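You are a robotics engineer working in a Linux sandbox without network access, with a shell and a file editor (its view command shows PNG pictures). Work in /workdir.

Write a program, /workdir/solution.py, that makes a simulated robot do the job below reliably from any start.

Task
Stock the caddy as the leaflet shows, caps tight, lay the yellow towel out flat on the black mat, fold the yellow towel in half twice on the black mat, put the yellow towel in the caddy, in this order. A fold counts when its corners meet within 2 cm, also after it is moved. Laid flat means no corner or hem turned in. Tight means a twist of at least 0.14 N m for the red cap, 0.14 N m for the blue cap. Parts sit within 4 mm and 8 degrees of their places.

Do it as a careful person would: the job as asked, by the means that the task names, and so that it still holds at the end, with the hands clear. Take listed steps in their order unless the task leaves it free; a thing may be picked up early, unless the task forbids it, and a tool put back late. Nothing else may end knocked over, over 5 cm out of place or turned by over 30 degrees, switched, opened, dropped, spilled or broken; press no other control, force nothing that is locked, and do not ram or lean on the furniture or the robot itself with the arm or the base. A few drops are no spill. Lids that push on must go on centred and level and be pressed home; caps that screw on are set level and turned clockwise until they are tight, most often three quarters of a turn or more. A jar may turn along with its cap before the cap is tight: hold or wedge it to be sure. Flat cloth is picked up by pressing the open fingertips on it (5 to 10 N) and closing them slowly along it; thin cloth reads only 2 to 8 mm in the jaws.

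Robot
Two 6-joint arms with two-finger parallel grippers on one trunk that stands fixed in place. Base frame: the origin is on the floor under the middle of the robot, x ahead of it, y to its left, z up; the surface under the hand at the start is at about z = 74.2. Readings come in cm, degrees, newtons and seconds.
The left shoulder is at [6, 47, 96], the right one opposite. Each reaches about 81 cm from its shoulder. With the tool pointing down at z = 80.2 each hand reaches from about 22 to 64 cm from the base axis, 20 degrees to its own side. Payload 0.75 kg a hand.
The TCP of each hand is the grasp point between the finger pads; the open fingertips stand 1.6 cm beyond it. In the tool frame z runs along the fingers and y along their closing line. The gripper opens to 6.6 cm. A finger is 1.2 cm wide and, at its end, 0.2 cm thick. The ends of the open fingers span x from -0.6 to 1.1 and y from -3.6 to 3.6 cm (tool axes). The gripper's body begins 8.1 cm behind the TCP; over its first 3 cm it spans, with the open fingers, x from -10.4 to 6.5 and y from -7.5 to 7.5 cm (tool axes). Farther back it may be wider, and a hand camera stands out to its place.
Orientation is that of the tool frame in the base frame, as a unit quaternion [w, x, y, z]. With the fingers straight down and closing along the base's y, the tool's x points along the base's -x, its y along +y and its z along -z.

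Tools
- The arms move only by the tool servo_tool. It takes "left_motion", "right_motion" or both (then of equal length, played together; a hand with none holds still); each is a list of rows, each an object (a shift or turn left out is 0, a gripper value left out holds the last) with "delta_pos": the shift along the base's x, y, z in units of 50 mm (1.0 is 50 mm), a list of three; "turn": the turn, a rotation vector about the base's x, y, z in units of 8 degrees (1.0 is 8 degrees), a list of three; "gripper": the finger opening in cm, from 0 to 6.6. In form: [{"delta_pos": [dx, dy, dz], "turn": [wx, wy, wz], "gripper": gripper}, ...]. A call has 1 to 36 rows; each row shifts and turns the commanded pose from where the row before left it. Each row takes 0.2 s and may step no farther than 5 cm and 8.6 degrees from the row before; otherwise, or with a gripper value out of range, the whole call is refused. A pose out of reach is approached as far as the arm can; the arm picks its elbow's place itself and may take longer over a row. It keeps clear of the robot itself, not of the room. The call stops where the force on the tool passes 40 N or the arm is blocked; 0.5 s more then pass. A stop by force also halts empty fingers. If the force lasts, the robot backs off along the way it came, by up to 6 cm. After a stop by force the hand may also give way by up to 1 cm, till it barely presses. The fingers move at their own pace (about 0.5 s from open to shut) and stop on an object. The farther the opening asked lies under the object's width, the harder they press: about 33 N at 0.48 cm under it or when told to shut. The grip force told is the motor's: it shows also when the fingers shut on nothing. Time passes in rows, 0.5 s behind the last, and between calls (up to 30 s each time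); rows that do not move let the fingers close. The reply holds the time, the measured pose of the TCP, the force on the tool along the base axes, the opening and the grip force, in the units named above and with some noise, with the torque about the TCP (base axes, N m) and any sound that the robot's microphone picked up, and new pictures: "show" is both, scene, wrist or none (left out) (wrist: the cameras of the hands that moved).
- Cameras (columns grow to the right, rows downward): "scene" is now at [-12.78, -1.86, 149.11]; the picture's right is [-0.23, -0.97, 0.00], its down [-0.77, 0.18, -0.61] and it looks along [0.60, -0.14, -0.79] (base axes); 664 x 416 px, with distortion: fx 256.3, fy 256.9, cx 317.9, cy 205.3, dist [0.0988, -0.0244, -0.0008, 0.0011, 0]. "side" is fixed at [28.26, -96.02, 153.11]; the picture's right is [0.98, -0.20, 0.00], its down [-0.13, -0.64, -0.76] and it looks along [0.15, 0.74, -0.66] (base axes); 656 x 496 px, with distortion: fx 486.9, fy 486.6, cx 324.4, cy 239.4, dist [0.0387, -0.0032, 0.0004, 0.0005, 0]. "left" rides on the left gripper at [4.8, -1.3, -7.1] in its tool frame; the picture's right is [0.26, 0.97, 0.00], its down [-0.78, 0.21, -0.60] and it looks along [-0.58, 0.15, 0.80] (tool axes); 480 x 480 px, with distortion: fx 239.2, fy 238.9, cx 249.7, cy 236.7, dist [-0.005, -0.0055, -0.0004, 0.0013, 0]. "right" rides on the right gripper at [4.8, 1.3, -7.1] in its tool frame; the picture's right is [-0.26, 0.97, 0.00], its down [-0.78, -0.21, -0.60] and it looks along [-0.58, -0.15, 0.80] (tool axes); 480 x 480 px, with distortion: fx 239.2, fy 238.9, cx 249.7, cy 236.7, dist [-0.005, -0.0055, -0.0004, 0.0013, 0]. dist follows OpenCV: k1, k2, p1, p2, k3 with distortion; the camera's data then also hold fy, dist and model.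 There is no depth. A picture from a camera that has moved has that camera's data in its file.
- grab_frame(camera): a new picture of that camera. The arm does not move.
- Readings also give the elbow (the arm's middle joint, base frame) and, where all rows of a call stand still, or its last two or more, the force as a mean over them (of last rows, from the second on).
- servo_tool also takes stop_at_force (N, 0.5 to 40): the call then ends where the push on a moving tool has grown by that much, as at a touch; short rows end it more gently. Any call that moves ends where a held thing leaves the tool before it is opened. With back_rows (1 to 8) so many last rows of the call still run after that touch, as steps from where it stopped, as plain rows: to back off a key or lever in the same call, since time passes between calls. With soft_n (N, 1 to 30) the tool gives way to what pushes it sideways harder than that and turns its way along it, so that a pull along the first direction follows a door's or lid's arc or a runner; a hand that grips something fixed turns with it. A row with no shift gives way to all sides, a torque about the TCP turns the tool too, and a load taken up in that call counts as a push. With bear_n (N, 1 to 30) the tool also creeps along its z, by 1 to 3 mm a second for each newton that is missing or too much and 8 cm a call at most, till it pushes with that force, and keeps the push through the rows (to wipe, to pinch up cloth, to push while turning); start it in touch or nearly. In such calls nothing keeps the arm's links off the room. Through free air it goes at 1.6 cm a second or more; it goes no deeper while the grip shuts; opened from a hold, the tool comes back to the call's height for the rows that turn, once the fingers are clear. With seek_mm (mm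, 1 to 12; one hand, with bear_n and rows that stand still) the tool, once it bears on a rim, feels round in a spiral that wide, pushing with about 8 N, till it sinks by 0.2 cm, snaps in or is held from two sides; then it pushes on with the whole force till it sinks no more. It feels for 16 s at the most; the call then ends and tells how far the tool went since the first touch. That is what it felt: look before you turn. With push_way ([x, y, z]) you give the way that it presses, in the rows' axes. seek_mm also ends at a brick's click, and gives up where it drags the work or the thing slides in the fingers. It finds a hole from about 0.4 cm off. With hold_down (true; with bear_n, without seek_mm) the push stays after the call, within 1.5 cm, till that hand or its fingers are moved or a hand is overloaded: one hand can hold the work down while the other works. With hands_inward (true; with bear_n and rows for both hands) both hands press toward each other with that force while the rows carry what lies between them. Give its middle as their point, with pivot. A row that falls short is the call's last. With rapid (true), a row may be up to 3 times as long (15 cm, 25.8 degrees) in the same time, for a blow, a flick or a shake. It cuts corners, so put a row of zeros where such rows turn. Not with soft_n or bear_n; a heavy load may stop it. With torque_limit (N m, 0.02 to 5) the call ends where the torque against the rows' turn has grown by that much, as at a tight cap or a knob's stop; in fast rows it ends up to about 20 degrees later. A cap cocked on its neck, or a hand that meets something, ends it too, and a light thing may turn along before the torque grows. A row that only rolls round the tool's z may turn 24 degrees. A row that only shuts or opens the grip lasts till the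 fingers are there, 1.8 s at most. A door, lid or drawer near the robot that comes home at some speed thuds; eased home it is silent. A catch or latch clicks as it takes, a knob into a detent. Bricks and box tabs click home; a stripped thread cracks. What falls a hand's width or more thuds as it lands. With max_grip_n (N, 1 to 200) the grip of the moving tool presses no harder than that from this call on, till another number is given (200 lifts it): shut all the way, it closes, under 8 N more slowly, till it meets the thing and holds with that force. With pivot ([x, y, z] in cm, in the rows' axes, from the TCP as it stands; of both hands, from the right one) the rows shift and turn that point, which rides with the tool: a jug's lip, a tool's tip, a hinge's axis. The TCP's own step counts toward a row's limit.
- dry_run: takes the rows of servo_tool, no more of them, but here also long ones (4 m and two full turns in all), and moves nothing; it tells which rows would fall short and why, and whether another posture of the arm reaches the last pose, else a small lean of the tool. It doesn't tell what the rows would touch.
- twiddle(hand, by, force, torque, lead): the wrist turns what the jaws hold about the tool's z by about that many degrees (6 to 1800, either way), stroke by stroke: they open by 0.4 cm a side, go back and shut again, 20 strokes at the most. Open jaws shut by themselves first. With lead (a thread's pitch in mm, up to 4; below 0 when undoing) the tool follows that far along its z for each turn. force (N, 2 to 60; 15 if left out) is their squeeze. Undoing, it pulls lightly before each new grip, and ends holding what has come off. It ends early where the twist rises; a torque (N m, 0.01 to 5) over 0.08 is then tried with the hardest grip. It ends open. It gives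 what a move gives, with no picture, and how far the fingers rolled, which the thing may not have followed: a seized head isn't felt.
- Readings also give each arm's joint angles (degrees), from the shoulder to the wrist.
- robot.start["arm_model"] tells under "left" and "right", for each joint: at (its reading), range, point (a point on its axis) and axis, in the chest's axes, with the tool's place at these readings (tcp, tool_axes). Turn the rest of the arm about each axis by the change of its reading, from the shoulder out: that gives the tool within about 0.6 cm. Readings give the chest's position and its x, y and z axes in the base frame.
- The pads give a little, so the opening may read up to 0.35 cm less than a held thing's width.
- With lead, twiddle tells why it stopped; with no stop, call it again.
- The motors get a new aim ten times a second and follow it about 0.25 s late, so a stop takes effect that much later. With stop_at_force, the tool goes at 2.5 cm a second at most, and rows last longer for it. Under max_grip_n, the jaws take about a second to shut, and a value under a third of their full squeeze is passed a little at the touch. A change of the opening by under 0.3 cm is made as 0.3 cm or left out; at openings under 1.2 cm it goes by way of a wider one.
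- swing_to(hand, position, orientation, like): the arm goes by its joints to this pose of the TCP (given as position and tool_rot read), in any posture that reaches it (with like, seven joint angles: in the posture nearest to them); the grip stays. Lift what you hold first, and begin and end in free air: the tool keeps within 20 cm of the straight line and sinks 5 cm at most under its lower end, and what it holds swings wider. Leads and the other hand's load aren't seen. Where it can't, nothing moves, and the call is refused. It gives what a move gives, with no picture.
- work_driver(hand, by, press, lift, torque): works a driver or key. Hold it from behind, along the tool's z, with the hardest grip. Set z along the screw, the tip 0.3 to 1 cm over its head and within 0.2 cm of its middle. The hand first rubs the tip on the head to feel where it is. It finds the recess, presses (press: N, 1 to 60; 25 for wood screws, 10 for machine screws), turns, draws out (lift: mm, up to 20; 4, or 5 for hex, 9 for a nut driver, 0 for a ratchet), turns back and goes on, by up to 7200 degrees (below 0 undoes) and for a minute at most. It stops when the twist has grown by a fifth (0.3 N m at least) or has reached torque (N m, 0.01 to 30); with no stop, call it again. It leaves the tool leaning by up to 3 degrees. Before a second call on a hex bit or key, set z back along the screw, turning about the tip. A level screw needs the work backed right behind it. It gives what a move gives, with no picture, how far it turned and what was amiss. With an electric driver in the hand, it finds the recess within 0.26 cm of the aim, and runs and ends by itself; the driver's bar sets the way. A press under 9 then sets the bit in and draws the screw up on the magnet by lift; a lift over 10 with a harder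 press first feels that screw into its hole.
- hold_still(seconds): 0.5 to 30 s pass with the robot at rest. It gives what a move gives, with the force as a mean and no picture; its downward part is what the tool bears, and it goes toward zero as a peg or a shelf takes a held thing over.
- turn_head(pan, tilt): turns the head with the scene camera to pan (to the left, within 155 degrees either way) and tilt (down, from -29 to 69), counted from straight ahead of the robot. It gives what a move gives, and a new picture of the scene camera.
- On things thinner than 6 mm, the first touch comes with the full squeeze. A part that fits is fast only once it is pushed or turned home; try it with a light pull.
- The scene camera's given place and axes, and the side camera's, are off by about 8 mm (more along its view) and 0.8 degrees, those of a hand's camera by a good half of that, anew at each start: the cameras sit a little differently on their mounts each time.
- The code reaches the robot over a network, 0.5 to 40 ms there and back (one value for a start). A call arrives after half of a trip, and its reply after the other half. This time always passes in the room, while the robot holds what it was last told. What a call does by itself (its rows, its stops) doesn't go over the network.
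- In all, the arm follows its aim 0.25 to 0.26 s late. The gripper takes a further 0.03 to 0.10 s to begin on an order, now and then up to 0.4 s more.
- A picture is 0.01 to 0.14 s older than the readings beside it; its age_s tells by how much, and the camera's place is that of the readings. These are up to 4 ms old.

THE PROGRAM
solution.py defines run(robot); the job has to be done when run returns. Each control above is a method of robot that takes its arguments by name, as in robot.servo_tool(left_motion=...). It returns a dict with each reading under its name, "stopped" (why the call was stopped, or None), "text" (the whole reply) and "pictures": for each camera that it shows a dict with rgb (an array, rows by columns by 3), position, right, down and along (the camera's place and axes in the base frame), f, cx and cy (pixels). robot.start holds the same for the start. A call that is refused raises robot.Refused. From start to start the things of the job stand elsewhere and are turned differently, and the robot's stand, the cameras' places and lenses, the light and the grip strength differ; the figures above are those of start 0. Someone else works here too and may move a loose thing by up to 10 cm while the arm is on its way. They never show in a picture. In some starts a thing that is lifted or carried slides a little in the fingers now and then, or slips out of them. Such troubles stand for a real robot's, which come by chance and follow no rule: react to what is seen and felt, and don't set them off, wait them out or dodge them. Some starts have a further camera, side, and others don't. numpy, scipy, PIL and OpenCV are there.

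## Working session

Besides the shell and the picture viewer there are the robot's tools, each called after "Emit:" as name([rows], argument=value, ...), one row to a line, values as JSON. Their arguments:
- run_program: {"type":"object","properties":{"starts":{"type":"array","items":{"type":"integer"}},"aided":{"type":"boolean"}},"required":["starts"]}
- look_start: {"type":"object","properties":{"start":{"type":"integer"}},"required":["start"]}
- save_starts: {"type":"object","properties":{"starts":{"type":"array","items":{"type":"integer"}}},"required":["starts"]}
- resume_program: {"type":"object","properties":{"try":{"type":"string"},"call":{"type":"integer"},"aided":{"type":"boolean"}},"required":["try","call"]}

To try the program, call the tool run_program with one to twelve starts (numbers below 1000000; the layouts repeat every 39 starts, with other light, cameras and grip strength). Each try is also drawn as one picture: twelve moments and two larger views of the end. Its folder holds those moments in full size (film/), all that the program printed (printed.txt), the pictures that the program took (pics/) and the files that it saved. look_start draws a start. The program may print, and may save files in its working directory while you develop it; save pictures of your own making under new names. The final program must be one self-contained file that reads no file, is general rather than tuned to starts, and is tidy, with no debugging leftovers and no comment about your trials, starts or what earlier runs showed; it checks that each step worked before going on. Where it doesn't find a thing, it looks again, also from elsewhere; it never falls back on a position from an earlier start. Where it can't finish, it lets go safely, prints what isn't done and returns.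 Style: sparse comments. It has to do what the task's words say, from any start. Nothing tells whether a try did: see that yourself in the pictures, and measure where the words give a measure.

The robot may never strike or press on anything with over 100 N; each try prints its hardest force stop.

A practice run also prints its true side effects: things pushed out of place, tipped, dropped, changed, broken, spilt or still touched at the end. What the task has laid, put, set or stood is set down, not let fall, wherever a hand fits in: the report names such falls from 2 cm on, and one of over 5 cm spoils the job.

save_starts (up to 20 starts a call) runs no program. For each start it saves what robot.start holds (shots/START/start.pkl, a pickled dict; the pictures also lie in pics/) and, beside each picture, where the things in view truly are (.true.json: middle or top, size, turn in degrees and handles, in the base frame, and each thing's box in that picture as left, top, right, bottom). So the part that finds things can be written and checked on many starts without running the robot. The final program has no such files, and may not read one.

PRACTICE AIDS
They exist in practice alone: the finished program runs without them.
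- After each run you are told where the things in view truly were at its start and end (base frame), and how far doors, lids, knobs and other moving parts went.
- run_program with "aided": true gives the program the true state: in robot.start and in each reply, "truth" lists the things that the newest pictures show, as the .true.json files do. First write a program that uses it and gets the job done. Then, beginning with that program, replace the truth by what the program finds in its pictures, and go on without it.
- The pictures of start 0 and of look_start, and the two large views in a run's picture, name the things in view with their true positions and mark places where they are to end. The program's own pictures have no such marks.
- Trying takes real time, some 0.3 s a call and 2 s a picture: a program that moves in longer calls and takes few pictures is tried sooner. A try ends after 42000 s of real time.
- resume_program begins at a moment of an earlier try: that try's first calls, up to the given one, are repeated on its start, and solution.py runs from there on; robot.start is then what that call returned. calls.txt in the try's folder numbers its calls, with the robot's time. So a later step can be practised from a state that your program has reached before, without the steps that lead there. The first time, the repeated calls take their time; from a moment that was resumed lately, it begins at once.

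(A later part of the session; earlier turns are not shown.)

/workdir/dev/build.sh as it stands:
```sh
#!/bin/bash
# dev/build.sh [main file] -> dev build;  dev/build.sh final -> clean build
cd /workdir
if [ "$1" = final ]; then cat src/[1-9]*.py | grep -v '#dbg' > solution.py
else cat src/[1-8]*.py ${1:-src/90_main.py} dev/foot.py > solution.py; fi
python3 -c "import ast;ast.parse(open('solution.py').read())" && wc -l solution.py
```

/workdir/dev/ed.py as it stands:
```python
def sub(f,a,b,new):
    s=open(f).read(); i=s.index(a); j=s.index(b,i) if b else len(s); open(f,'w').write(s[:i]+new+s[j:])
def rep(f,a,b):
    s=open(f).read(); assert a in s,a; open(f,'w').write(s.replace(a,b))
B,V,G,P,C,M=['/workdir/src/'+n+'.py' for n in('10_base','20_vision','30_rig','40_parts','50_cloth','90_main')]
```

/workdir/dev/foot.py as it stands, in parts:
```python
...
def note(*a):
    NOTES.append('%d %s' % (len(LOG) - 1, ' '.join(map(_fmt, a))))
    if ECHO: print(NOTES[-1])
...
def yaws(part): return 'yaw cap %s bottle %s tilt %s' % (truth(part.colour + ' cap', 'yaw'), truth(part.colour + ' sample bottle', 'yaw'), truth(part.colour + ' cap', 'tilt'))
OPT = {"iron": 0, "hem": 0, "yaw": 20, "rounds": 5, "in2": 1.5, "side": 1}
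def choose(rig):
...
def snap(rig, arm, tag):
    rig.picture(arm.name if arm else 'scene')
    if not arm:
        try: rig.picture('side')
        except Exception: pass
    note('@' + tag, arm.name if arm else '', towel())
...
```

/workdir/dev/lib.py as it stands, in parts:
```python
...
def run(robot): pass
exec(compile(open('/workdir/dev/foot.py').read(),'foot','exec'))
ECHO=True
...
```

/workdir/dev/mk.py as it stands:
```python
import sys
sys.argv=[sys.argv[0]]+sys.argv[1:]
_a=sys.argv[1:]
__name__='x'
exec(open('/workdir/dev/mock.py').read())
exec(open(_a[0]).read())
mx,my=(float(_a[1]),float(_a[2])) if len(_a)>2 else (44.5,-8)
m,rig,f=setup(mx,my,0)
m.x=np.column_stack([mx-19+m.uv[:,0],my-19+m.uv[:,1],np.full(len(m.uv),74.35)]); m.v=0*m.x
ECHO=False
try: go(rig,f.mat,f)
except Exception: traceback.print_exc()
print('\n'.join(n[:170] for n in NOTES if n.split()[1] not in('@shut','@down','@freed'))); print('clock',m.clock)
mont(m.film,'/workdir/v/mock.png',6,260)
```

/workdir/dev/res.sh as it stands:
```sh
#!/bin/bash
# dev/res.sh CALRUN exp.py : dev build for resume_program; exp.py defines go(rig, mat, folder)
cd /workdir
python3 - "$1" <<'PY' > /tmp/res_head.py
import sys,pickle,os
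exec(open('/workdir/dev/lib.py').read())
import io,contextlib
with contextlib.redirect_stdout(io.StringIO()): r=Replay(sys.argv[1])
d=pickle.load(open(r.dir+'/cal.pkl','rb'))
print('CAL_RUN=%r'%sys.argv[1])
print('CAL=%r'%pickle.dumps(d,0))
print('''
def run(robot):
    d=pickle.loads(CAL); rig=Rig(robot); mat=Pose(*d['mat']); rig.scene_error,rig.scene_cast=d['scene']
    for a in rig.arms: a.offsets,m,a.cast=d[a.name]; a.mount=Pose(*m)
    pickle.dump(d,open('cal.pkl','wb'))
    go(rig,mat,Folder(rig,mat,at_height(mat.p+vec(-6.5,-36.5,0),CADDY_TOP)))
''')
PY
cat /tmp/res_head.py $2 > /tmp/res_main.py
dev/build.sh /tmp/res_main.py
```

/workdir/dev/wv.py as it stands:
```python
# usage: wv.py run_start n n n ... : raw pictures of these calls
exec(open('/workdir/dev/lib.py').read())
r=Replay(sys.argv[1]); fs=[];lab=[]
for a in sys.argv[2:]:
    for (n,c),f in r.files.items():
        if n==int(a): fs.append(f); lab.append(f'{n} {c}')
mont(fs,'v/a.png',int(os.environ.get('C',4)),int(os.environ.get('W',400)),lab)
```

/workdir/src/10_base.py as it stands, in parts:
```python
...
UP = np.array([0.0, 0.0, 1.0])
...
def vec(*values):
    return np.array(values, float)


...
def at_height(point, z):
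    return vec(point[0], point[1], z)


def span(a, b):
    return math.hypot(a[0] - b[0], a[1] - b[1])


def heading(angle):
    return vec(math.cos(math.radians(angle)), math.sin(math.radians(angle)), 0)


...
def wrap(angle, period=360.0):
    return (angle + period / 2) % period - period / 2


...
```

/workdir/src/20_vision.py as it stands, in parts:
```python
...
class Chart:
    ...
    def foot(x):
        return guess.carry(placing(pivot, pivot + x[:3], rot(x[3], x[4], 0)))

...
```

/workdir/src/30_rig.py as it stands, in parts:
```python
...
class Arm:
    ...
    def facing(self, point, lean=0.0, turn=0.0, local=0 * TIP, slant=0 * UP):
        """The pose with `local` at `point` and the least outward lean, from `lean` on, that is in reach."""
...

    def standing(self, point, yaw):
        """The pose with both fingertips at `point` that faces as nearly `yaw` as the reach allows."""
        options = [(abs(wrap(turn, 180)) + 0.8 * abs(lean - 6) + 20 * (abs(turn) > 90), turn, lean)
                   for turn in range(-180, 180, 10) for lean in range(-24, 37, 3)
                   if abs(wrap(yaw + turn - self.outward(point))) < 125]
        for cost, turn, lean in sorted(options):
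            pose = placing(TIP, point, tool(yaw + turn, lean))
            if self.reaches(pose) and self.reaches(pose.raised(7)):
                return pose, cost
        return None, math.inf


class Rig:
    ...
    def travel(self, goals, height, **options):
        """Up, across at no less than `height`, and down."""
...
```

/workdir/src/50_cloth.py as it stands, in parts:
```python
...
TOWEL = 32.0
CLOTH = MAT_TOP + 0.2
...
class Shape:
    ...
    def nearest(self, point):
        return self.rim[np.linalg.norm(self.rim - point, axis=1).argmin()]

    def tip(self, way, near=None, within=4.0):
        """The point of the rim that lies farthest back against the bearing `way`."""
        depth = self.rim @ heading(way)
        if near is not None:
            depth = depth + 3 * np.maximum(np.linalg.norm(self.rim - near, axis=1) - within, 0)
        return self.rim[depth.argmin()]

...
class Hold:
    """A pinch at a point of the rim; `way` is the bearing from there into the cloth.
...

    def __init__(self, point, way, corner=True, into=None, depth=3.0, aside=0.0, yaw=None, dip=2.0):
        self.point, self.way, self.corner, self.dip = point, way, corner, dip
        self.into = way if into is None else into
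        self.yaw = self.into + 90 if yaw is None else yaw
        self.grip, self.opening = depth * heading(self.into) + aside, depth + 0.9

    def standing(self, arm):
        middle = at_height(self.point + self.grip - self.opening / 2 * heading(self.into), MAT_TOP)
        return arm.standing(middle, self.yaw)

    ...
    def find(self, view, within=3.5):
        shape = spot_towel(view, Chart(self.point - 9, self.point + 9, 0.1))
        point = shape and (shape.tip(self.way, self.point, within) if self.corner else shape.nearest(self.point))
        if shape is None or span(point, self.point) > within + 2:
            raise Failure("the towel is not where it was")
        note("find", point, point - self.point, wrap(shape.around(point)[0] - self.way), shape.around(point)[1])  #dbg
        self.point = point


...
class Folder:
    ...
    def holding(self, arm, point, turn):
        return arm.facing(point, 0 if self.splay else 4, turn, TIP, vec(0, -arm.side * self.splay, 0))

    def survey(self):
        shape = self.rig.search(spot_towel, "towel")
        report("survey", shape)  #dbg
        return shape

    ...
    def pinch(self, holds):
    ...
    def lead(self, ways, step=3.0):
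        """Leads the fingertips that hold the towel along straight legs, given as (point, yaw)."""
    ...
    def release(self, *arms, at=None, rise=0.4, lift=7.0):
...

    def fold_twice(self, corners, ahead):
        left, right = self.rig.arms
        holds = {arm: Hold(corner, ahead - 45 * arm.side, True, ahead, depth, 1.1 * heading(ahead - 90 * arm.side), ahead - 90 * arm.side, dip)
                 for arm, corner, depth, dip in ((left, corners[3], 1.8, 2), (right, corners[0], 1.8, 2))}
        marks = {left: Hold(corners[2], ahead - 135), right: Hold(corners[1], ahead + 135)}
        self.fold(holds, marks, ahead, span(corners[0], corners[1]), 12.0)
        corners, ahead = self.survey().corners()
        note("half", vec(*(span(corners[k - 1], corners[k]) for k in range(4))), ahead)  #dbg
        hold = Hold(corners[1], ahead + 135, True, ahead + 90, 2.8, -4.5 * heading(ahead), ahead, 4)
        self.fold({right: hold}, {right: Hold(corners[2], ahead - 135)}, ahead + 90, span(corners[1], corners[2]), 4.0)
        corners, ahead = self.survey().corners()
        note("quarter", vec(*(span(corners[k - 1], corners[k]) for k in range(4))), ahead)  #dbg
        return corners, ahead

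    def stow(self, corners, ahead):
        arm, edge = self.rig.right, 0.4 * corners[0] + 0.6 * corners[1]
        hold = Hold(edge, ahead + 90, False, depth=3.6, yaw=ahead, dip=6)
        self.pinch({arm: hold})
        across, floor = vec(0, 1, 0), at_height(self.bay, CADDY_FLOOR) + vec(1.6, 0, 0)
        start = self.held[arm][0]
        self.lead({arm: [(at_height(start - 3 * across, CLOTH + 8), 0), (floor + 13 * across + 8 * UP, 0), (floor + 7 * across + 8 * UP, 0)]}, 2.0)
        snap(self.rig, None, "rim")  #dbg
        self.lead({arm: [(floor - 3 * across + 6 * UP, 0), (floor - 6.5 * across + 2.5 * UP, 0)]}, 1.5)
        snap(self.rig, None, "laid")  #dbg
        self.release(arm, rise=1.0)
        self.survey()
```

```bash
cd /workdir; cut -c1-170 runs/017_start10/notes.txt | grep -v -E '@(shut|down|freed|anchored|swept|ironed) left'
```

```text
1 @survey 1071.62 open 0.97 top 75.8 own [[56.9,5.1,74.9],[24.9,4.1,74.3],[27.3,-27.5,74.4],[57.3,-27.0,74.9]]
3 find [25.55 3.80 74.40] [-0.20 -0.20 0.00] 0.49 101.96
4 find [27.30 -27.45 74.40] [-0.20 -0.20 0.00] 3.83 118.43
9 pressed [-0.04 -0.02 -0.14] [0.05 -0.09 -0.24] [26.05 2.72 74.34] [27.70 -26.26 74.43]
10 sweep 0.78 0.26 anchor slid [-0.47 -0.25 0.09] [-0.29 0.20 0.04] 
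10 grip [1.85 -1.08 0.00]
11 grip [1.75 1.19 0.00]
12 @shut right open 0.95 top 75.8 own [[56.0,5.4,74.7],[25.5,3.9,74.2],[28.3,-27.2,74.8],[57.1,-26.7,74.8]]
13 led [26.18 3.42 75.53] [28.40 -26.62 76.63] 0.18 0.30
14 led [34.88 3.31 79.78] [36.46 -26.45 80.01] 0.18 0.30
16 @over  open 0.56 top 81.2 own [[46.3,3.6,74.7],[34.3,4.1,78.8],[36.1,-27.5,80.4],[46.4,-28.3,74.9]]
17 find [47.20 3.00 74.40] [0.70 -1.00 0.00] 3.32 100.09
17 end [47.20 3.00 74.40] [1.85 -1.08 0.00] [44.05 1.92 74.40]
18 find [47.20 -28.50 74.40] [1.20 -1.00 0.00] 4.01 105.42
18 end [47.20 -28.50 74.40] [1.75 1.19 0.00] [44.15 -27.31 74.40]
19 led [43.65 2.18 75.56] [43.75 -27.58 75.87] 0.18 0.30
24 @down right open 0.45 top 77.4 own [[46.4,3.6,74.4],[43.6,2.5,74.4],[43.7,-28.3,75.2],[46.3,-28.4,75.1]]
25 open [0.06 0.54 -0.46] [-0.17 -0.05 -0.11]
28 @freed right open 0.47 top 77.2 own [[46.3,3.6,74.6],[44.1,2.9,75.9],[45.7,-28.6,76.1],[46.5,-28.6,74.6]]
33 pressed [-0.09 0.19 -0.28] [0.04 -0.10 -0.41] [41.49 1.81 74.48] [41.35 -27.40 74.61]
35 @anchored right open 0.47 top 77.2 own [[46.3,3.6,74.6],[44.1,2.8,75.9],[45.9,-28.6,76.0],[46.5,-28.6,74.5]]
36 sweep 6.59 6.59 anchor slid [-0.62 -0.77 0.04] [-0.05 0.41 -0.01] 
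38 @swept right open 0.48 top 76.5 own [[46.4,3.6,74.3],[47.0,2.5,74.3],[48.8,-28.0,74.3],[46.5,-28.7,74.3]]
41 @ironed right open 0.48 top 76.4 own [[46.4,3.6,74.4],[46.7,2.8,75.6],[48.2,-28.1,75.1],[46.5,-28.7,74.3]]
43 @survey 546.25 open 0.48 top 76.4 own [[46.4,3.6,74.4],[46.7,2.8,75.6],[48.2,-28.1,75.1],[46.5,-28.7,74.3]]
43 half [32.50 17.00 30.75 16.07] 0.00
45 find [49.00 -28.55 74.40] [0.00 0.20 0.00] 3.89 100.00
50 pressed [0.03 -0.25 -0.34] [44.47 -27.34 74.54]
51 sweep 0.55 anchor slid [0.45 -0.39 0.00] 
51 grip [-4.53 3.06 0.00]
52 @shut right open 0.46 top 77.1 own [[46.4,3.6,74.4],[46.7,2.8,75.6],[48.1,-26.0,77.1],[46.5,-26.8,74.4]]
53 led [44.24 -26.62 75.91] 0.55
54 led [44.33 -12.23 79.70] 0.55
56 @over  open 0.34 top 81.8 own [[46.7,1.8,74.3],[47.0,1.1,75.6],[47.6,-12.2,81.8],[45.8,-12.8,79.3]]
57 find [48.50 1.00 74.40] [0.00 3.00 0.00] 4.05 75.77
57 end [48.50 1.00 74.40] [-4.53 3.06 0.00] [43.97 -3.36 74.40]
58 led [43.97 -3.75 75.62] 0.55
61 @down right open 0.27 top 78.2 own [[46.7,1.8,74.3],[46.7,1.5,75.6],[46.4,-2.0,77.5],[45.4,-3.9,74.8]]
62 open [0.12 -0.04 -0.05]
64 @freed right open 0.28 top 77.8 own [[46.7,1.8,74.3],[46.8,1.5,75.5],[46.8,-0.3,75.4],[44.9,-3.6,76.1]]
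69 pressed [0.01 -0.03 -0.52] [47.50 -4.77 74.72]
70 @anchored right open 0.28 top 77.8 own [[46.8,1.8,74.3],[46.8,1.5,75.5],[46.9,-0.4,75.4],[44.9,-3.5,76.2]]
71 sweep 5.70 anchor slid [1.10 -1.18 -0.14] 
72 @swept right open 0.27 top 77.9 own [[46.7,1.9,74.3],[47.1,1.6,74.8],[47.2,0.3,74.3],[45.3,-3.2,76.3]]
74 @ironed right open 0.28 top 77.9 own [[46.7,1.8,74.3],[46.8,1.5,75.4],[47.5,0.0,74.7],[45.3,-3.2,76.3]]
76 @survey 298.62 open 0.28 top 77.9 own [[46.7,1.8,74.3],[46.8,1.5,75.4],[47.5,0.0,74.7],[45.3,-3.2,76.3]]
76 quarter [16.32 17.03 16.00 15.55] 0.00
78 find [41.55 -15.55 74.40] [0.10 -0.70 0.00] 2.09 185.22
83 pressed [-0.17 -0.11 -0.49] [41.72 -14.08 74.69]
84 sweep 0.81 anchor slid [0.94 -0.65 0.10] 
84 grip [0.17 3.72 0.00]
85 @shut right open 0.26 top 77.4 own [[46.7,1.8,74.3],[46.7,1.6,75.5],[47.6,0.2,74.9],[45.4,-3.1,76.0]]
86 led [41.94 -13.84 76.02] 0.78
87 led [39.81 -38.25 81.58] 0.78
89 @rim  open 0.24 top 82.8 own [[45.5,-24.4,74.3],[45.5,-24.6,75.6],[46.4,-26.6,75.0],[43.7,-27.8,76.3]]
90 led [39.90 -51.56 76.93] 0.78
92 @laid  open 0.26 top 78.1 own [[46.4,-36.0,74.6],[46.2,-36.1,75.9],[47.1,-38.6,75.0],[44.4,-40.1,76.5]]
95 @down right open 0.27 top 77.6 own [[46.4,-36.0,74.6],[46.1,-36.1,75.8],[47.0,-38.5,75.0],[44.4,-40.0,76.5]]
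96 open [0.11 -0.04 -0.03]
98 @freed right open 0.27 top 77.6 own [[46.4,-36.0,74.6],[46.1,-36.1,75.8],[47.0,-38.5,75.0],[44.4,-40.0,76.5]]
100 @survey 293.12 open 0.27 top 77.6 own [[46.4,-36.0,74.6],[46.1,-36.1,75.8],[47.0,-38.5,75.0],[44.4,-40.0,76.5]]
```

```bash
cd /workdir; C=4 W=400 python3 dev/wv.py 017_start10 27 28 40 41 45 52 56 57 61 64 70 72 74 85 92 98
```

```text
(no output)
```

View /workdir/v/a.png

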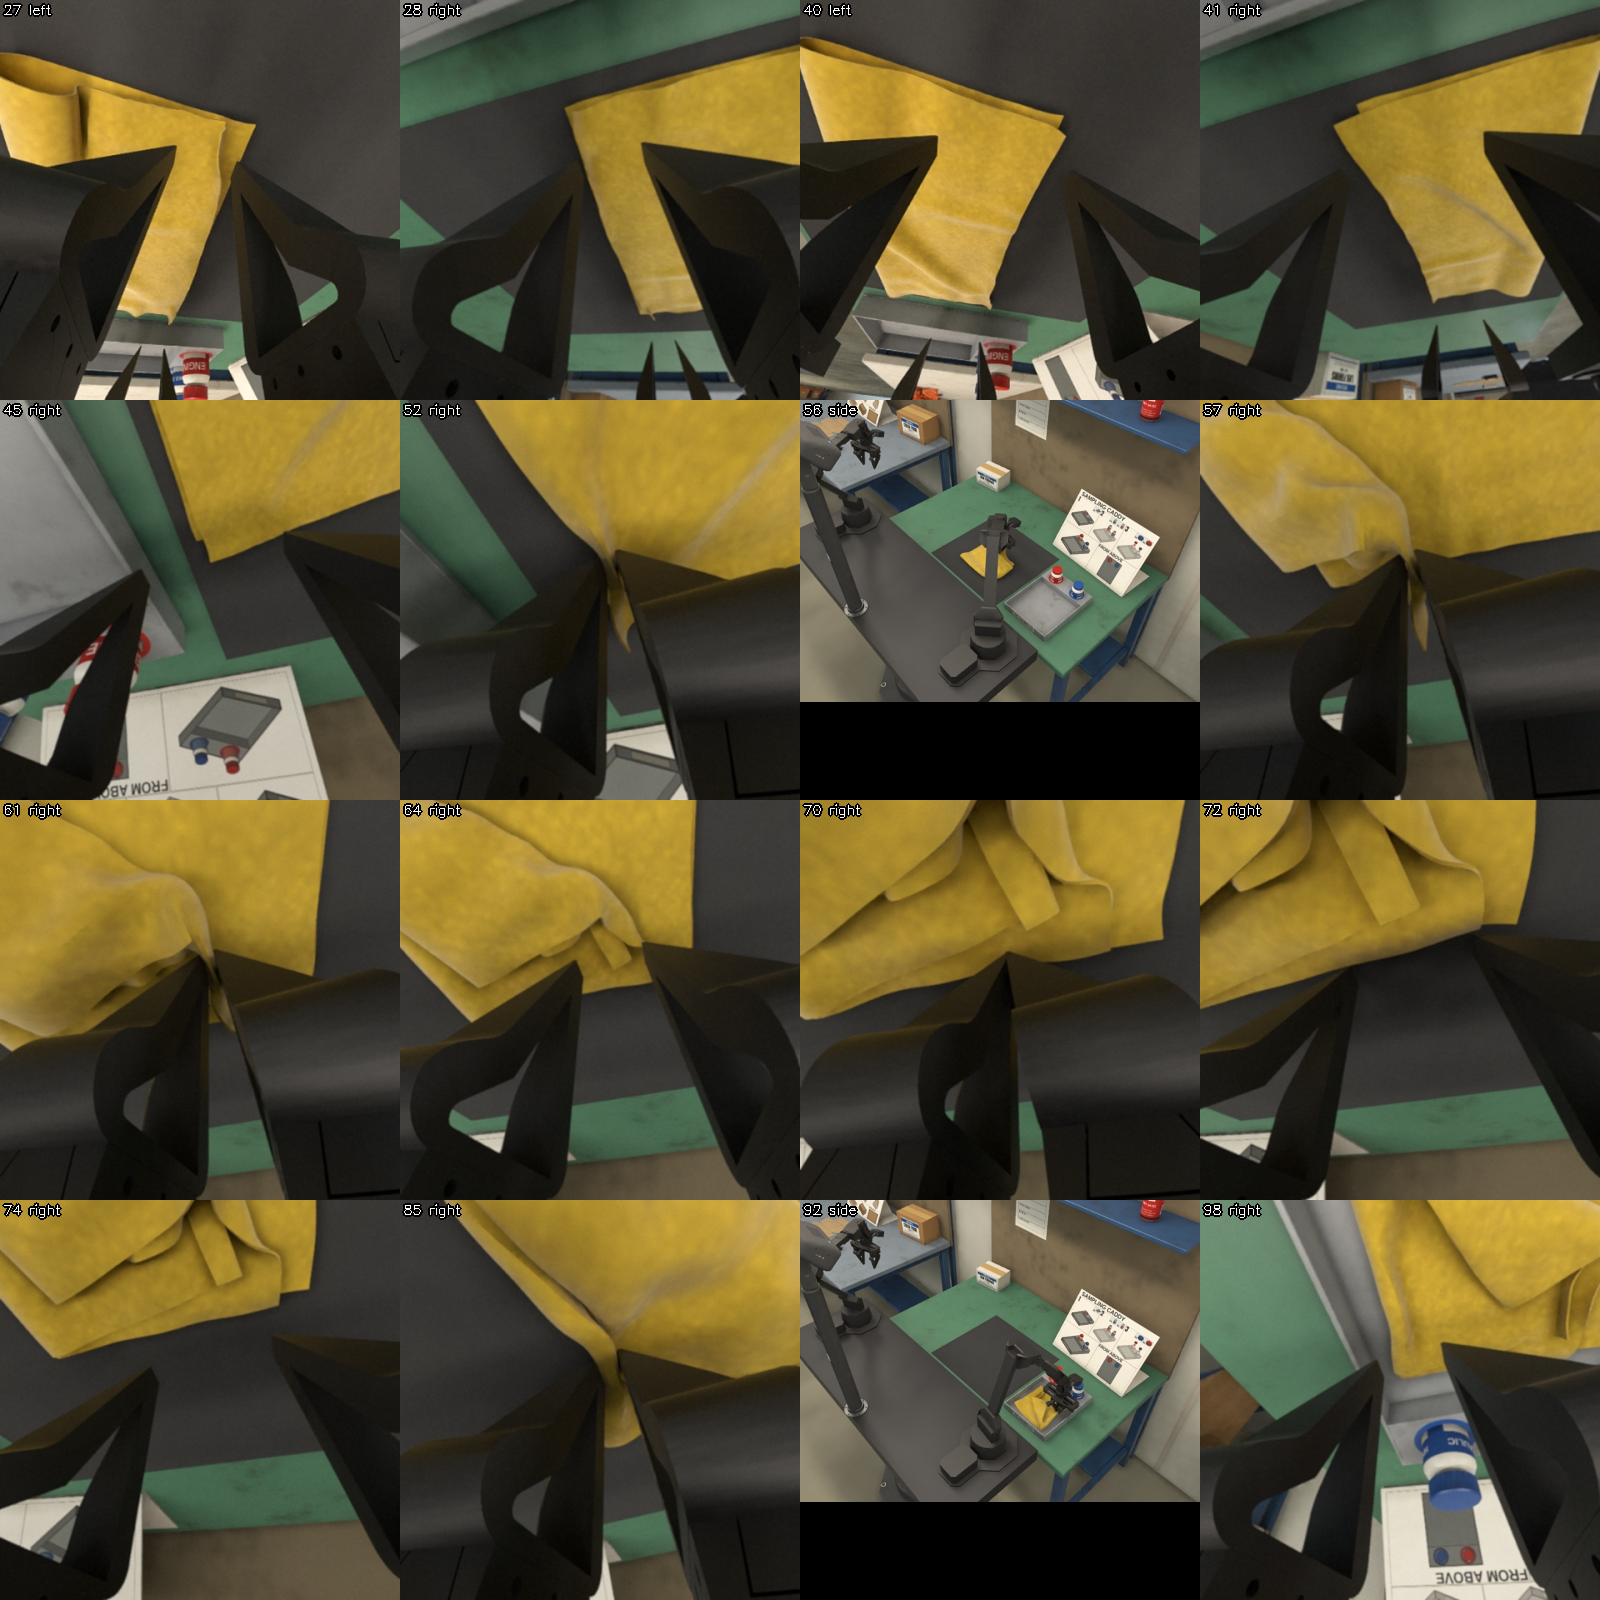

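```bash
cd /workdir
cp src/50_cloth.py dev/cloth_v3.py
python3 - <<'EOF'
exec(open('/workdir/dev/ed.py').read())
rep(G,'''    def standing(self, point, yaw):
        """The pose with both fingertips at `point` that faces as nearly `yaw` as the reach allows."""
        options = [(abs(wrap(turn, 180)) + 0.8 * abs(lean - 6) + 20 * (abs(turn) > 90), turn, lean)
                   for turn in range(-180, 180, 10) for lean in range(-24, 37, 3)''','''    def standing(self, point, yaw, least=-24):
        """The pose with both fingertips at `point` that faces as nearly `yaw` as the reach allows."""
        options = [(abs(wrap(turn, 180)) + 0.8 * abs(lean - 6) + 20 * (abs(turn) > 90), turn, lean)
                   for turn in range(-180, 180, 10) for lean in range(least, 37, 3)''')
rep(C,'yaw=None, dip=2.0):\n        self.point, self.way, self.corner, self.dip = point, way, corner, dip','yaw=None, dip=2.0, lean=-24):\n        self.point, self.way, self.corner, self.dip, self.lean = point, way, corner, dip, lean')
rep(C,'return arm.standing(middle, self.yaw)','return arm.standing(middle, self.yaw, self.lean)')
rep(C,'''        point = shape and (shape.tip(self.way, self.point, within) if self.corner else shape.nearest(self.point))
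''','''        point = shape and (shape.tip(self.way, self.point, within) if self.corner else shape.entry(self.point, self.way))
''')
rep(C,'''    def tip(self, way, near''','''    def entry(self, point, way):
        """Where the line through `point` along the bearing `way` enters the cloth."""
        offsets = self.rim - point
        aside = abs(offsets @ heading(way + 90))
        depths = offsets[aside < aside.min() + 0.6] @ heading(way)
        return point + np.median(depths[depths < depths.min() + 1.5]) * heading(way)

    def tip(self, way, near''')
rep(C,'''    def fold_twice(self''','''    def halve(self, holds, way, length, spine):
        """Hangs the towel by its middle line, and lays both halves down along `way` with that line at `spine`."""
        self.pinch(holds)
        ahead, half = heading(way), length / 2
        grips = {arm: at_height(hold.point + hold.grip, CLOTH) for arm, hold in holds.items()}
        middle, end = sum(grips.values()) / 2, at_height(spine, CLOTH)

        def follow(stops, step):
            self.lead({arm: [(stop + grip - middle, holds[arm].yaw) for stop in stops] for arm, grip in grips.items()}, step)

        start = end - (half + OPT["drag"]) * ahead + (half + 2.5) * UP
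        follow([middle + (half + 3) * UP, start, start], 3.0)
        snap(self.rig, None, "hang")  #dbg
        follow([end - (half - 1) * ahead + (half - 4) * UP], 2.5)
        snap(self.rig, None, "landed")  #dbg
        follow([end - 4 * ahead + 3 * UP, end + 1.5 * UP], 2.0)
        snap(self.rig, None, "laid")  #dbg
        self.release(*holds, rise=0.9)

    def fold_twice(self''')
sub(C,'    def fold_twice(self','    def stow(self','''    def fold_twice(self, corners, ahead):
        left, right = self.rig.arms
        holds = {arm: Hold((corners[a] + corners[b]) / 2 + OPT["c"] * heading(ahead), ahead - 90 * arm.side, False, depth=2.2, yaw=ahead)
                 for arm, a, b in ((left, 2, 3), (right, 0, 1))}
        y = np.clip(-13, self.mat.p[1] - 4, self.mat.p[1] + 5)
        self.halve(holds, ahead + 180, TOWEL, vec(self.near + 2.5, y, 0))
        corners, ahead = self.survey().corners()
        note("half", vec(*(span(corners[k - 1], corners[k]) for k in range(4))), ahead, *corners)  #dbg
        self.splay = 24
        holds = {arm: Hold((corners[a] + corners[b]) / 2 + OPT["c"] * heading(ahead + 90), ahead + 90 - 90 * arm.side, False, depth=2.4,
                           yaw=ahead - 90 * arm.side, dip=4, lean=24) for arm, a, b in ((left, 3, 0), (right, 1, 2))}
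        self.halve(holds, ahead - 90, TOWEL, vec(self.near + 11, min(self.mat.p[1] + 4, -16), 0))
        self.splay = 0
        corners, ahead = self.survey().corners()
        note("quarter", vec(*(span(corners[k - 1], corners[k]) for k in range(4))), ahead, *corners)  #dbg
        return corners, ahead

''')
rep('/workdir/dev/foot.py','OPT = {"iron": 0,','OPT = {"drag": 11, "c": 0.5, "iron": 0,')
EOF
cat > dev/e6.py <<'EOF'
def go(rig, mat, f):
    f.fold_twice(*f.survey().corners())
    rig.travel({rig.right: rig.right.facing(vec(36, -4, 88))}, 90); snap(rig, rig.right, 'end')
EOF
python3 dev/mk.py dev/e6.py 49.5 -23 2>&1 | grep -v '!! close'| tail -50;
```

```text
Traceback (most recent call last):
  File "/workdir/dev/mk.py", line 11, in <module>
    try: go(rig,f.mat,f)
         ~~^^^^^^^^^^^^^
  File "<string>", line 2, in go
  File "/workdir/src/50_cloth.py", line 385, in fold_twice
    self.halve(holds, ahead + 180, TOWEL, vec(self.near + 2.5, y, 0))
    ~~~~~~~~~~^^^^^^^^^^^^^^^^^^^^^^^^^^^^^^^^^^^^^^^^^^^^^^^^^^^^^^^
  File "/workdir/src/50_cloth.py", line 363, in halve
    self.pinch(holds)
    ~~~~~~~~~~^^^^^^^
  File "/workdir/src/50_cloth.py", line 143, in pinch
    rig.travel({arm: hold.pose(arm).raised(7) for arm, hold in holds.items()}, 88, grip=WIDE_OPEN)
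                     ~~~~~~~~~^^^^^
  File "/workdir/src/50_cloth.py", line 78, in pose
    raise Failure(f"the {arm.name} hand can't reach the towel")
x.Failure: the left hand can't reach the towel
1 @survey 1076.75 open None top 74.4 own [[30.5,-42.0,74.4],[62.5,-42.0,74.4],[62.5,-10.0,74.4],[30.5,-10.0,74.4]]
clock 1.0000000000000004
```

```bash
cd /workdir; sed -i 's/my-19+m.uv\[:,1\]/np.clip(-13,my-4,my+5)-16+m.uv[:,1]/' dev/mk.py; python3 dev/mk.py dev/e6.py 49.5 -23 2>&1 | grep -v '!! close'| tail -50; python3 dev/mk.py dev/e6.py 2>&1 | grep -v '!! close'| tail -12
```

```text
1 @survey 1076.69 open None top 74.4 own [[30.5,-34.0,74.4],[62.5,-34.0,74.4],[62.5,-2.0,74.4],[30.5,-2.0,74.4]]
3 find [47.12 -2.03 74.40] [0.00 0.10 0.00] -0.17 183.16
4 find [47.12 -34.02 74.40] [0.00 0.10 0.00] 0.07 182.97
9 pressed [0.14 -0.23 -0.17] [-0.00 0.00 -0.50] [46.98 -2.43 74.37] [47.13 -33.38 74.70]
10 sweep 0.25 0.25 anchor slid [0.25 -0.58 -0.00] [0.24 0.35 0.00] 
10 grip [-0.15 -1.95 0.00]
11 grip [0.00 2.20 0.00]
13 led [47.23 -4.44 77.37] [47.36 -31.60 77.70] 0.25 0.25
14 led [57.93 -4.08 92.90] [58.07 -31.92 92.90] 0.25 0.25
15 @hang  open None top 92.9 own [[57.5,-33.7,76.4],[58.4,-34.0,78.4],[58.1,-2.0,78.4],[57.3,-2.1,76.5]]
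16 led [45.93 -4.08 86.40] [46.07 -31.92 86.40] 0.25 0.25
17 @landed  open None top 86.4 own [[54.4,-33.9,74.4],[51.2,-34.2,74.4],[51.1,-1.9,74.4],[54.1,-2.0,74.4]]
18 led [30.93 -4.08 75.90] [31.07 -31.92 75.90] 0.25 0.25
19 @laid  open None top 76.7 own [[47.4,-33.8,74.4],[45.4,-34.2,74.4],[45.3,-1.8,74.4],[47.2,-1.9,74.4]]
23 open [-0.18 0.36 -1.07] [-0.34 -0.20 -0.55]
28 @survey 559.75 open None top 76.6 own [[47.1,-33.7,74.4],[45.2,-33.9,74.4],[45.2,-2.0,74.4],[47.0,-2.1,74.4]]
28 half [32.25 16.00 32.00 16.50] 0.00 [31.00 -34.00 74.40] [47.00 -34.00 74.40] [47.25 -2.00 74.40] [30.75 -1.75 74.40]
30 find [30.68 -17.38 74.40] [-0.20 0.00 0.00] -2.76 181.29
31 find [46.83 -17.50 74.40] [-0.30 0.00 0.00] 0.17 183.25
36 pressed [-0.13 0.31 -0.98] [-0.00 -0.00 -0.50] [31.56 -17.70 75.19] [46.08 -17.50 74.70]
37 sweep 0.25 0.25 anchor slid [0.30 0.17 0.00] [-0.59 -0.23 -0.00] 
37 grip [2.54 -0.32 0.00]
38 grip [-2.40 0.00 0.00]
40 led [33.39 -17.53 78.19] [43.96 -17.73 77.70] 0.25 0.25
41 led [33.89 7.90 92.90] [45.11 8.10 92.90] 0.25 0.25
42 @hang  open None top 93.5 own [[47.3,7.7,76.6],[44.9,6.6,76.6],[44.8,9.0,76.5],[47.3,8.5,76.6]]
43 led [33.89 -4.10 86.40] [45.11 -3.90 86.40] 0.25 0.25
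44 @landed  open None top 87.0 own [[47.1,4.0,74.4],[46.0,2.6,74.4],[45.9,3.4,74.4],[47.3,4.8,74.4]]
45 led [33.89 -19.10 75.90] [45.11 -18.90 75.90] 0.25 0.25
46 @laid  open None top 77.2 own [[47.2,-2.7,74.4],[46.5,-3.7,74.4],[45.9,-3.3,74.4],[47.3,-2.7,74.4]]
50 open [-0.00 -0.00 0.00] [-0.36 -0.18 -0.89]
55 @survey 290.38 open None top 77.1 own [[47.2,-2.8,74.4],[46.5,-3.7,74.4],[45.9,-3.3,74.4],[47.3,-2.8,74.4]]
55 quarter [16.00 18.00 16.07 16.25] 0.00 [31.00 -19.00 74.40] [49.00 -18.75 74.40] [47.50 -2.75 74.40] [31.25 -3.00 74.40]
57 @end right open None top 77.1 own [[47.2,-2.8,74.4],[46.5,-3.7,74.4],[45.9,-3.3,74.4],[47.3,-2.8,74.4]]
clock 59.89999999999767
40 led [29.13 -11.59 77.70] [39.32 -11.88 77.70] 0.25 0.25
41 led [29.31 11.13 92.90] [40.18 10.86 92.90] 0.25 0.25
42 @hang  open None top 93.3 own [[42.5,10.1,76.6],[40.2,9.8,76.6],[40.3,11.4,76.5],[42.6,11.5,76.6]]
43 led [29.20 -0.87 86.40] [40.07 -1.13 86.40] 0.25 0.25
44 @landed  open None top 86.8 own [[42.4,6.9,74.4],[41.0,5.5,74.4],[41.0,6.9,74.4],[42.6,7.7,74.4]]
45 led [29.07 -15.87 75.90] [39.93 -16.13 75.90] 0.25 0.25
46 @laid  open None top 76.9 own [[42.9,-0.0,74.4],[41.7,-0.6,74.4],[41.2,-0.3,74.4],[43.0,-0.1,74.4]]
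50 open [0.00 -0.00 0.00] [-0.34 -0.22 -0.85]
55 @survey 285.81 open None top 77.1 own [[43.0,-0.3,74.4],[41.7,-0.6,74.4],[41.2,-0.3,74.4],[43.0,-0.3,74.4]]
55 quarter [16.03 17.52 16.00 16.27] 0.00 [26.00 -15.50 74.40] [43.50 -16.25 74.40] [43.25 -0.25 74.40] [27.00 0.50 74.40]
57 @end right open None top 77.1 own [[43.0,-0.3,74.4],[41.7,-0.6,74.4],[41.2,-0.3,74.4],[43.0,-0.3,74.4]]
clock 57.499999999997804
```

```bash
cd /workdir; python3 - <<'EOF'
exec(open('/workdir/dev/ed.py').read())
rep(C,'vec(0, -arm.side * self.splay, 0))','arm.side * self.splay * vec(0.3, -1, 0))')
rep(C,'self.splay = 24','self.splay = 30')
rep(C,'dip=4, lean=24)','dip=5, lean=30)')
rep(C,'False, depth=2.4,','False, depth=2.2,')
EOF
python3 dev/mk.py dev/e6.py 49.5 -23 2>&1 | grep -v '!! close'| tail -3;  dev/res.sh 010_start10 dev/e6.py
```

```text
55 quarter [16.00 18.00 16.07 16.25] 0.00 [31.00 -19.00 74.40] [49.00 -18.75 74.40] [47.50 -2.75 74.40] [31.25 -3.00 74.40]
57 @end right open None top 77.1 own [[47.1,-2.8,74.4],[46.5,-3.8,74.4],[45.9,-3.4,74.4],[47.2,-2.9,74.4]]
clock 59.89999999999767
1375 solution.py
```

Emit:
resume_program(try="010_start10", call=362, aided=true)

```text
start 10: the program ran to its end; ended at 538 s after 43 calls; force stops 0; side effects: wj towel is still touched; picture: runs/018_start10/film.png
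truly, at the start (base frame, cm): red sample bottle middle [35.8, 30.6, 78.3], turned -122.0 degrees; blue sample bottle middle [26.2, 40.3, 78.3], turned 93.0 degrees; red cap middle [39.5, 40.9, 74.8], turned 38.0 degrees; blue cap middle [34.9, 22.8, 74.8], turned 152.0 degrees; yellow towel middle [56.1, 29.8, 76.0], its own corners [[50.7, 27.7, 74.1], [54.9, 18.0, 74.1], [56.7, 20.4, 75.0], [50.5, 41.0, 74.1]], 20% lying open; black mat top [44.5, -8.0, 74.2], turned -90.0 degrees; caddy top [38.0, -44.5, 74.4], turned -90.0 degrees
truly, at the end (base frame, cm): red sample bottle middle [52.7, -38.7, 78.7], turned 128.0 degrees; blue sample bottle middle [52.7, -50.3, 78.7], turned -71.0 degrees; red cap middle [52.7, -38.7, 82.8], turned -138.0 degrees; blue cap middle [52.7, -50.3, 82.9], turned 39.0 degrees; yellow towel middle [37.1, -4.9, 75.0], its own corners [[36.7, 11.8, 74.6], [37.9, 6.4, 74.9], [30.7, -11.3, 74.7], [52.9, -14.4, 75.0]], 45% lying open; black mat top [44.5, -8.0, 74.2], turned -90.0 degrees; caddy top [38.1, -44.5, 74.4], turned -90.0 degrees; caddy middle [41.6, -44.5, 75.8], turned -90.0 degrees
, line 1051, in pinch
    self.lead({arm: [(self.held[arm][0] + 3 * UP, None)] for arm in holds}, 1.5)
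    ~~~~~~~~~^^^^^^^^^^^^^^^^^^^^^^^^^^^^^^^^^^^^^^^^^^^^^^^^^^^^^^^^^^^^^^^^^^^
  File "solution.py", line 1081, in lead
    raise Failure("the towel is not in the fingers")
<run_path>.Failure: the towel is not in the fingers
```

```bash
cd /workdir; cut -c1-190 runs/018_start10/notes.txt | grep -v -E '@(shut|down|freed|anchored|swept|ironed) left'
```

```text
1 @survey 1071.62 open 0.97 top 75.8 own [[56.9,5.1,74.9],[24.9,4.1,74.3],[27.3,-27.5,74.4],[57.3,-27.0,74.9]]
3 find [42.62 4.80 74.40] [0.00 0.80 0.00] -0.17 183.16
4 find [43.25 -27.88 74.40] [0.00 -0.50 0.00] -1.06 180.73
9 pressed [-0.18 -0.01 -0.17] [-0.05 -0.05 -0.23] [42.81 4.15 74.37] [43.30 -27.17 74.43]
10 sweep 0.22 0.11 anchor slid [0.55 0.13 0.05] [0.64 -0.92 0.09] 
10 grip [0.19 -2.20 0.00]
11 grip [0.05 2.25 0.00]
12 @shut right open 0.91 top 75.7 own [[56.0,5.6,74.8],[26.3,5.0,74.3],[27.4,-27.1,74.3],[57.1,-26.4,74.8]]
13 led [42.86 3.45 75.60] [43.48 -27.11 75.96] 0.22 0.07
14 led [53.00 1.78 92.18] [53.64 -26.56 92.16] 0.22 0.07
16 @hang  open 0.45 top 92.9 own [[60.7,-0.8,80.9],[53.7,1.3,78.4],[29.2,-12.1,74.3],[56.7,-18.3,74.8]]
17 led [40.97 2.00 84.33] [41.79 -26.82 85.35] 0.22 0.07
19 @landed  open 0.46 top 85.2 own [[49.5,-1.5,74.4],[47.2,5.4,76.2],[29.2,-12.1,74.3],[56.7,-18.3,74.8]]
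20 led [26.32 2.60 74.60] [26.78 -26.79 75.48] 0.22 0.07
22 @laid  open 0.46 top 76.6 own [[36.4,12.2,75.0],[38.3,6.6,75.1],[29.2,-12.1,74.3],[52.9,-14.9,74.8]]
25 @down right open 0.46 top 76.7 own [[35.5,12.2,74.7],[37.7,6.6,75.1],[29.2,-12.1,74.3],[52.9,-14.8,74.8]]
26 open [-0.12 -0.04 -0.14] [0.01 -0.01 0.01]
29 @freed right open 0.46 top 76.9 own [[35.5,12.1,74.6],[37.6,6.5,75.1],[29.2,-12.1,74.3],[52.9,-14.8,74.9]]
31 @survey 507.94 open 0.46 top 76.9 own [[35.5,12.1,74.6],[37.6,6.5,75.1],[29.2,-12.1,74.3],[52.9,-14.8,74.9]]
31 half [30.61 11.65 30.74 15.40] 33.02 [43.75 -21.75 74.40] [53.25 -15.00 74.40] [37.25 11.25 74.40] [24.75 2.25 74.40]
33 find [30.02 -11.90 74.40] [-3.95 -2.57 0.00] -22.80 124.23
34 find [45.11 -1.37 74.40] [0.13 0.09 0.00] -1.54 181.10
39 pressed [-0.07 0.37 -0.47] [-0.05 -0.11 -0.64] [30.65 -11.93 74.68] [44.63 -1.61 74.84]
40 sweep 0.30 0.59 anchor slid [-0.85 -0.76 -0.05] [0.12 -0.22 0.01] 
40 grip [1.93 0.81 0.00]
41 grip [-1.79 -1.08 0.00]
42 @shut right open 0.45 top 77.1 own [[36.4,11.9,74.6],[37.9,6.4,75.0],[30.7,-11.6,74.4],[52.9,-14.4,75.2]]
43 led [30.62 -11.39 74.76] [43.49 -2.99 75.37] 0.00 0.15
43 EXC Traceback (most recent call last):   File "solution.py", line 1370, in run     _run(_Tap(robot))     ~~~~^^^^^^^^^^^^^   File "solution.py", line 1314, in run     go(rig,mat,Folder(ri
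```

```bash
cd /workdir; C=4 W=400 python3 dev/wv.py 018_start10 3 4 11 12 15 16 19 22 25 31 41 42
```

```text
(no output)
```

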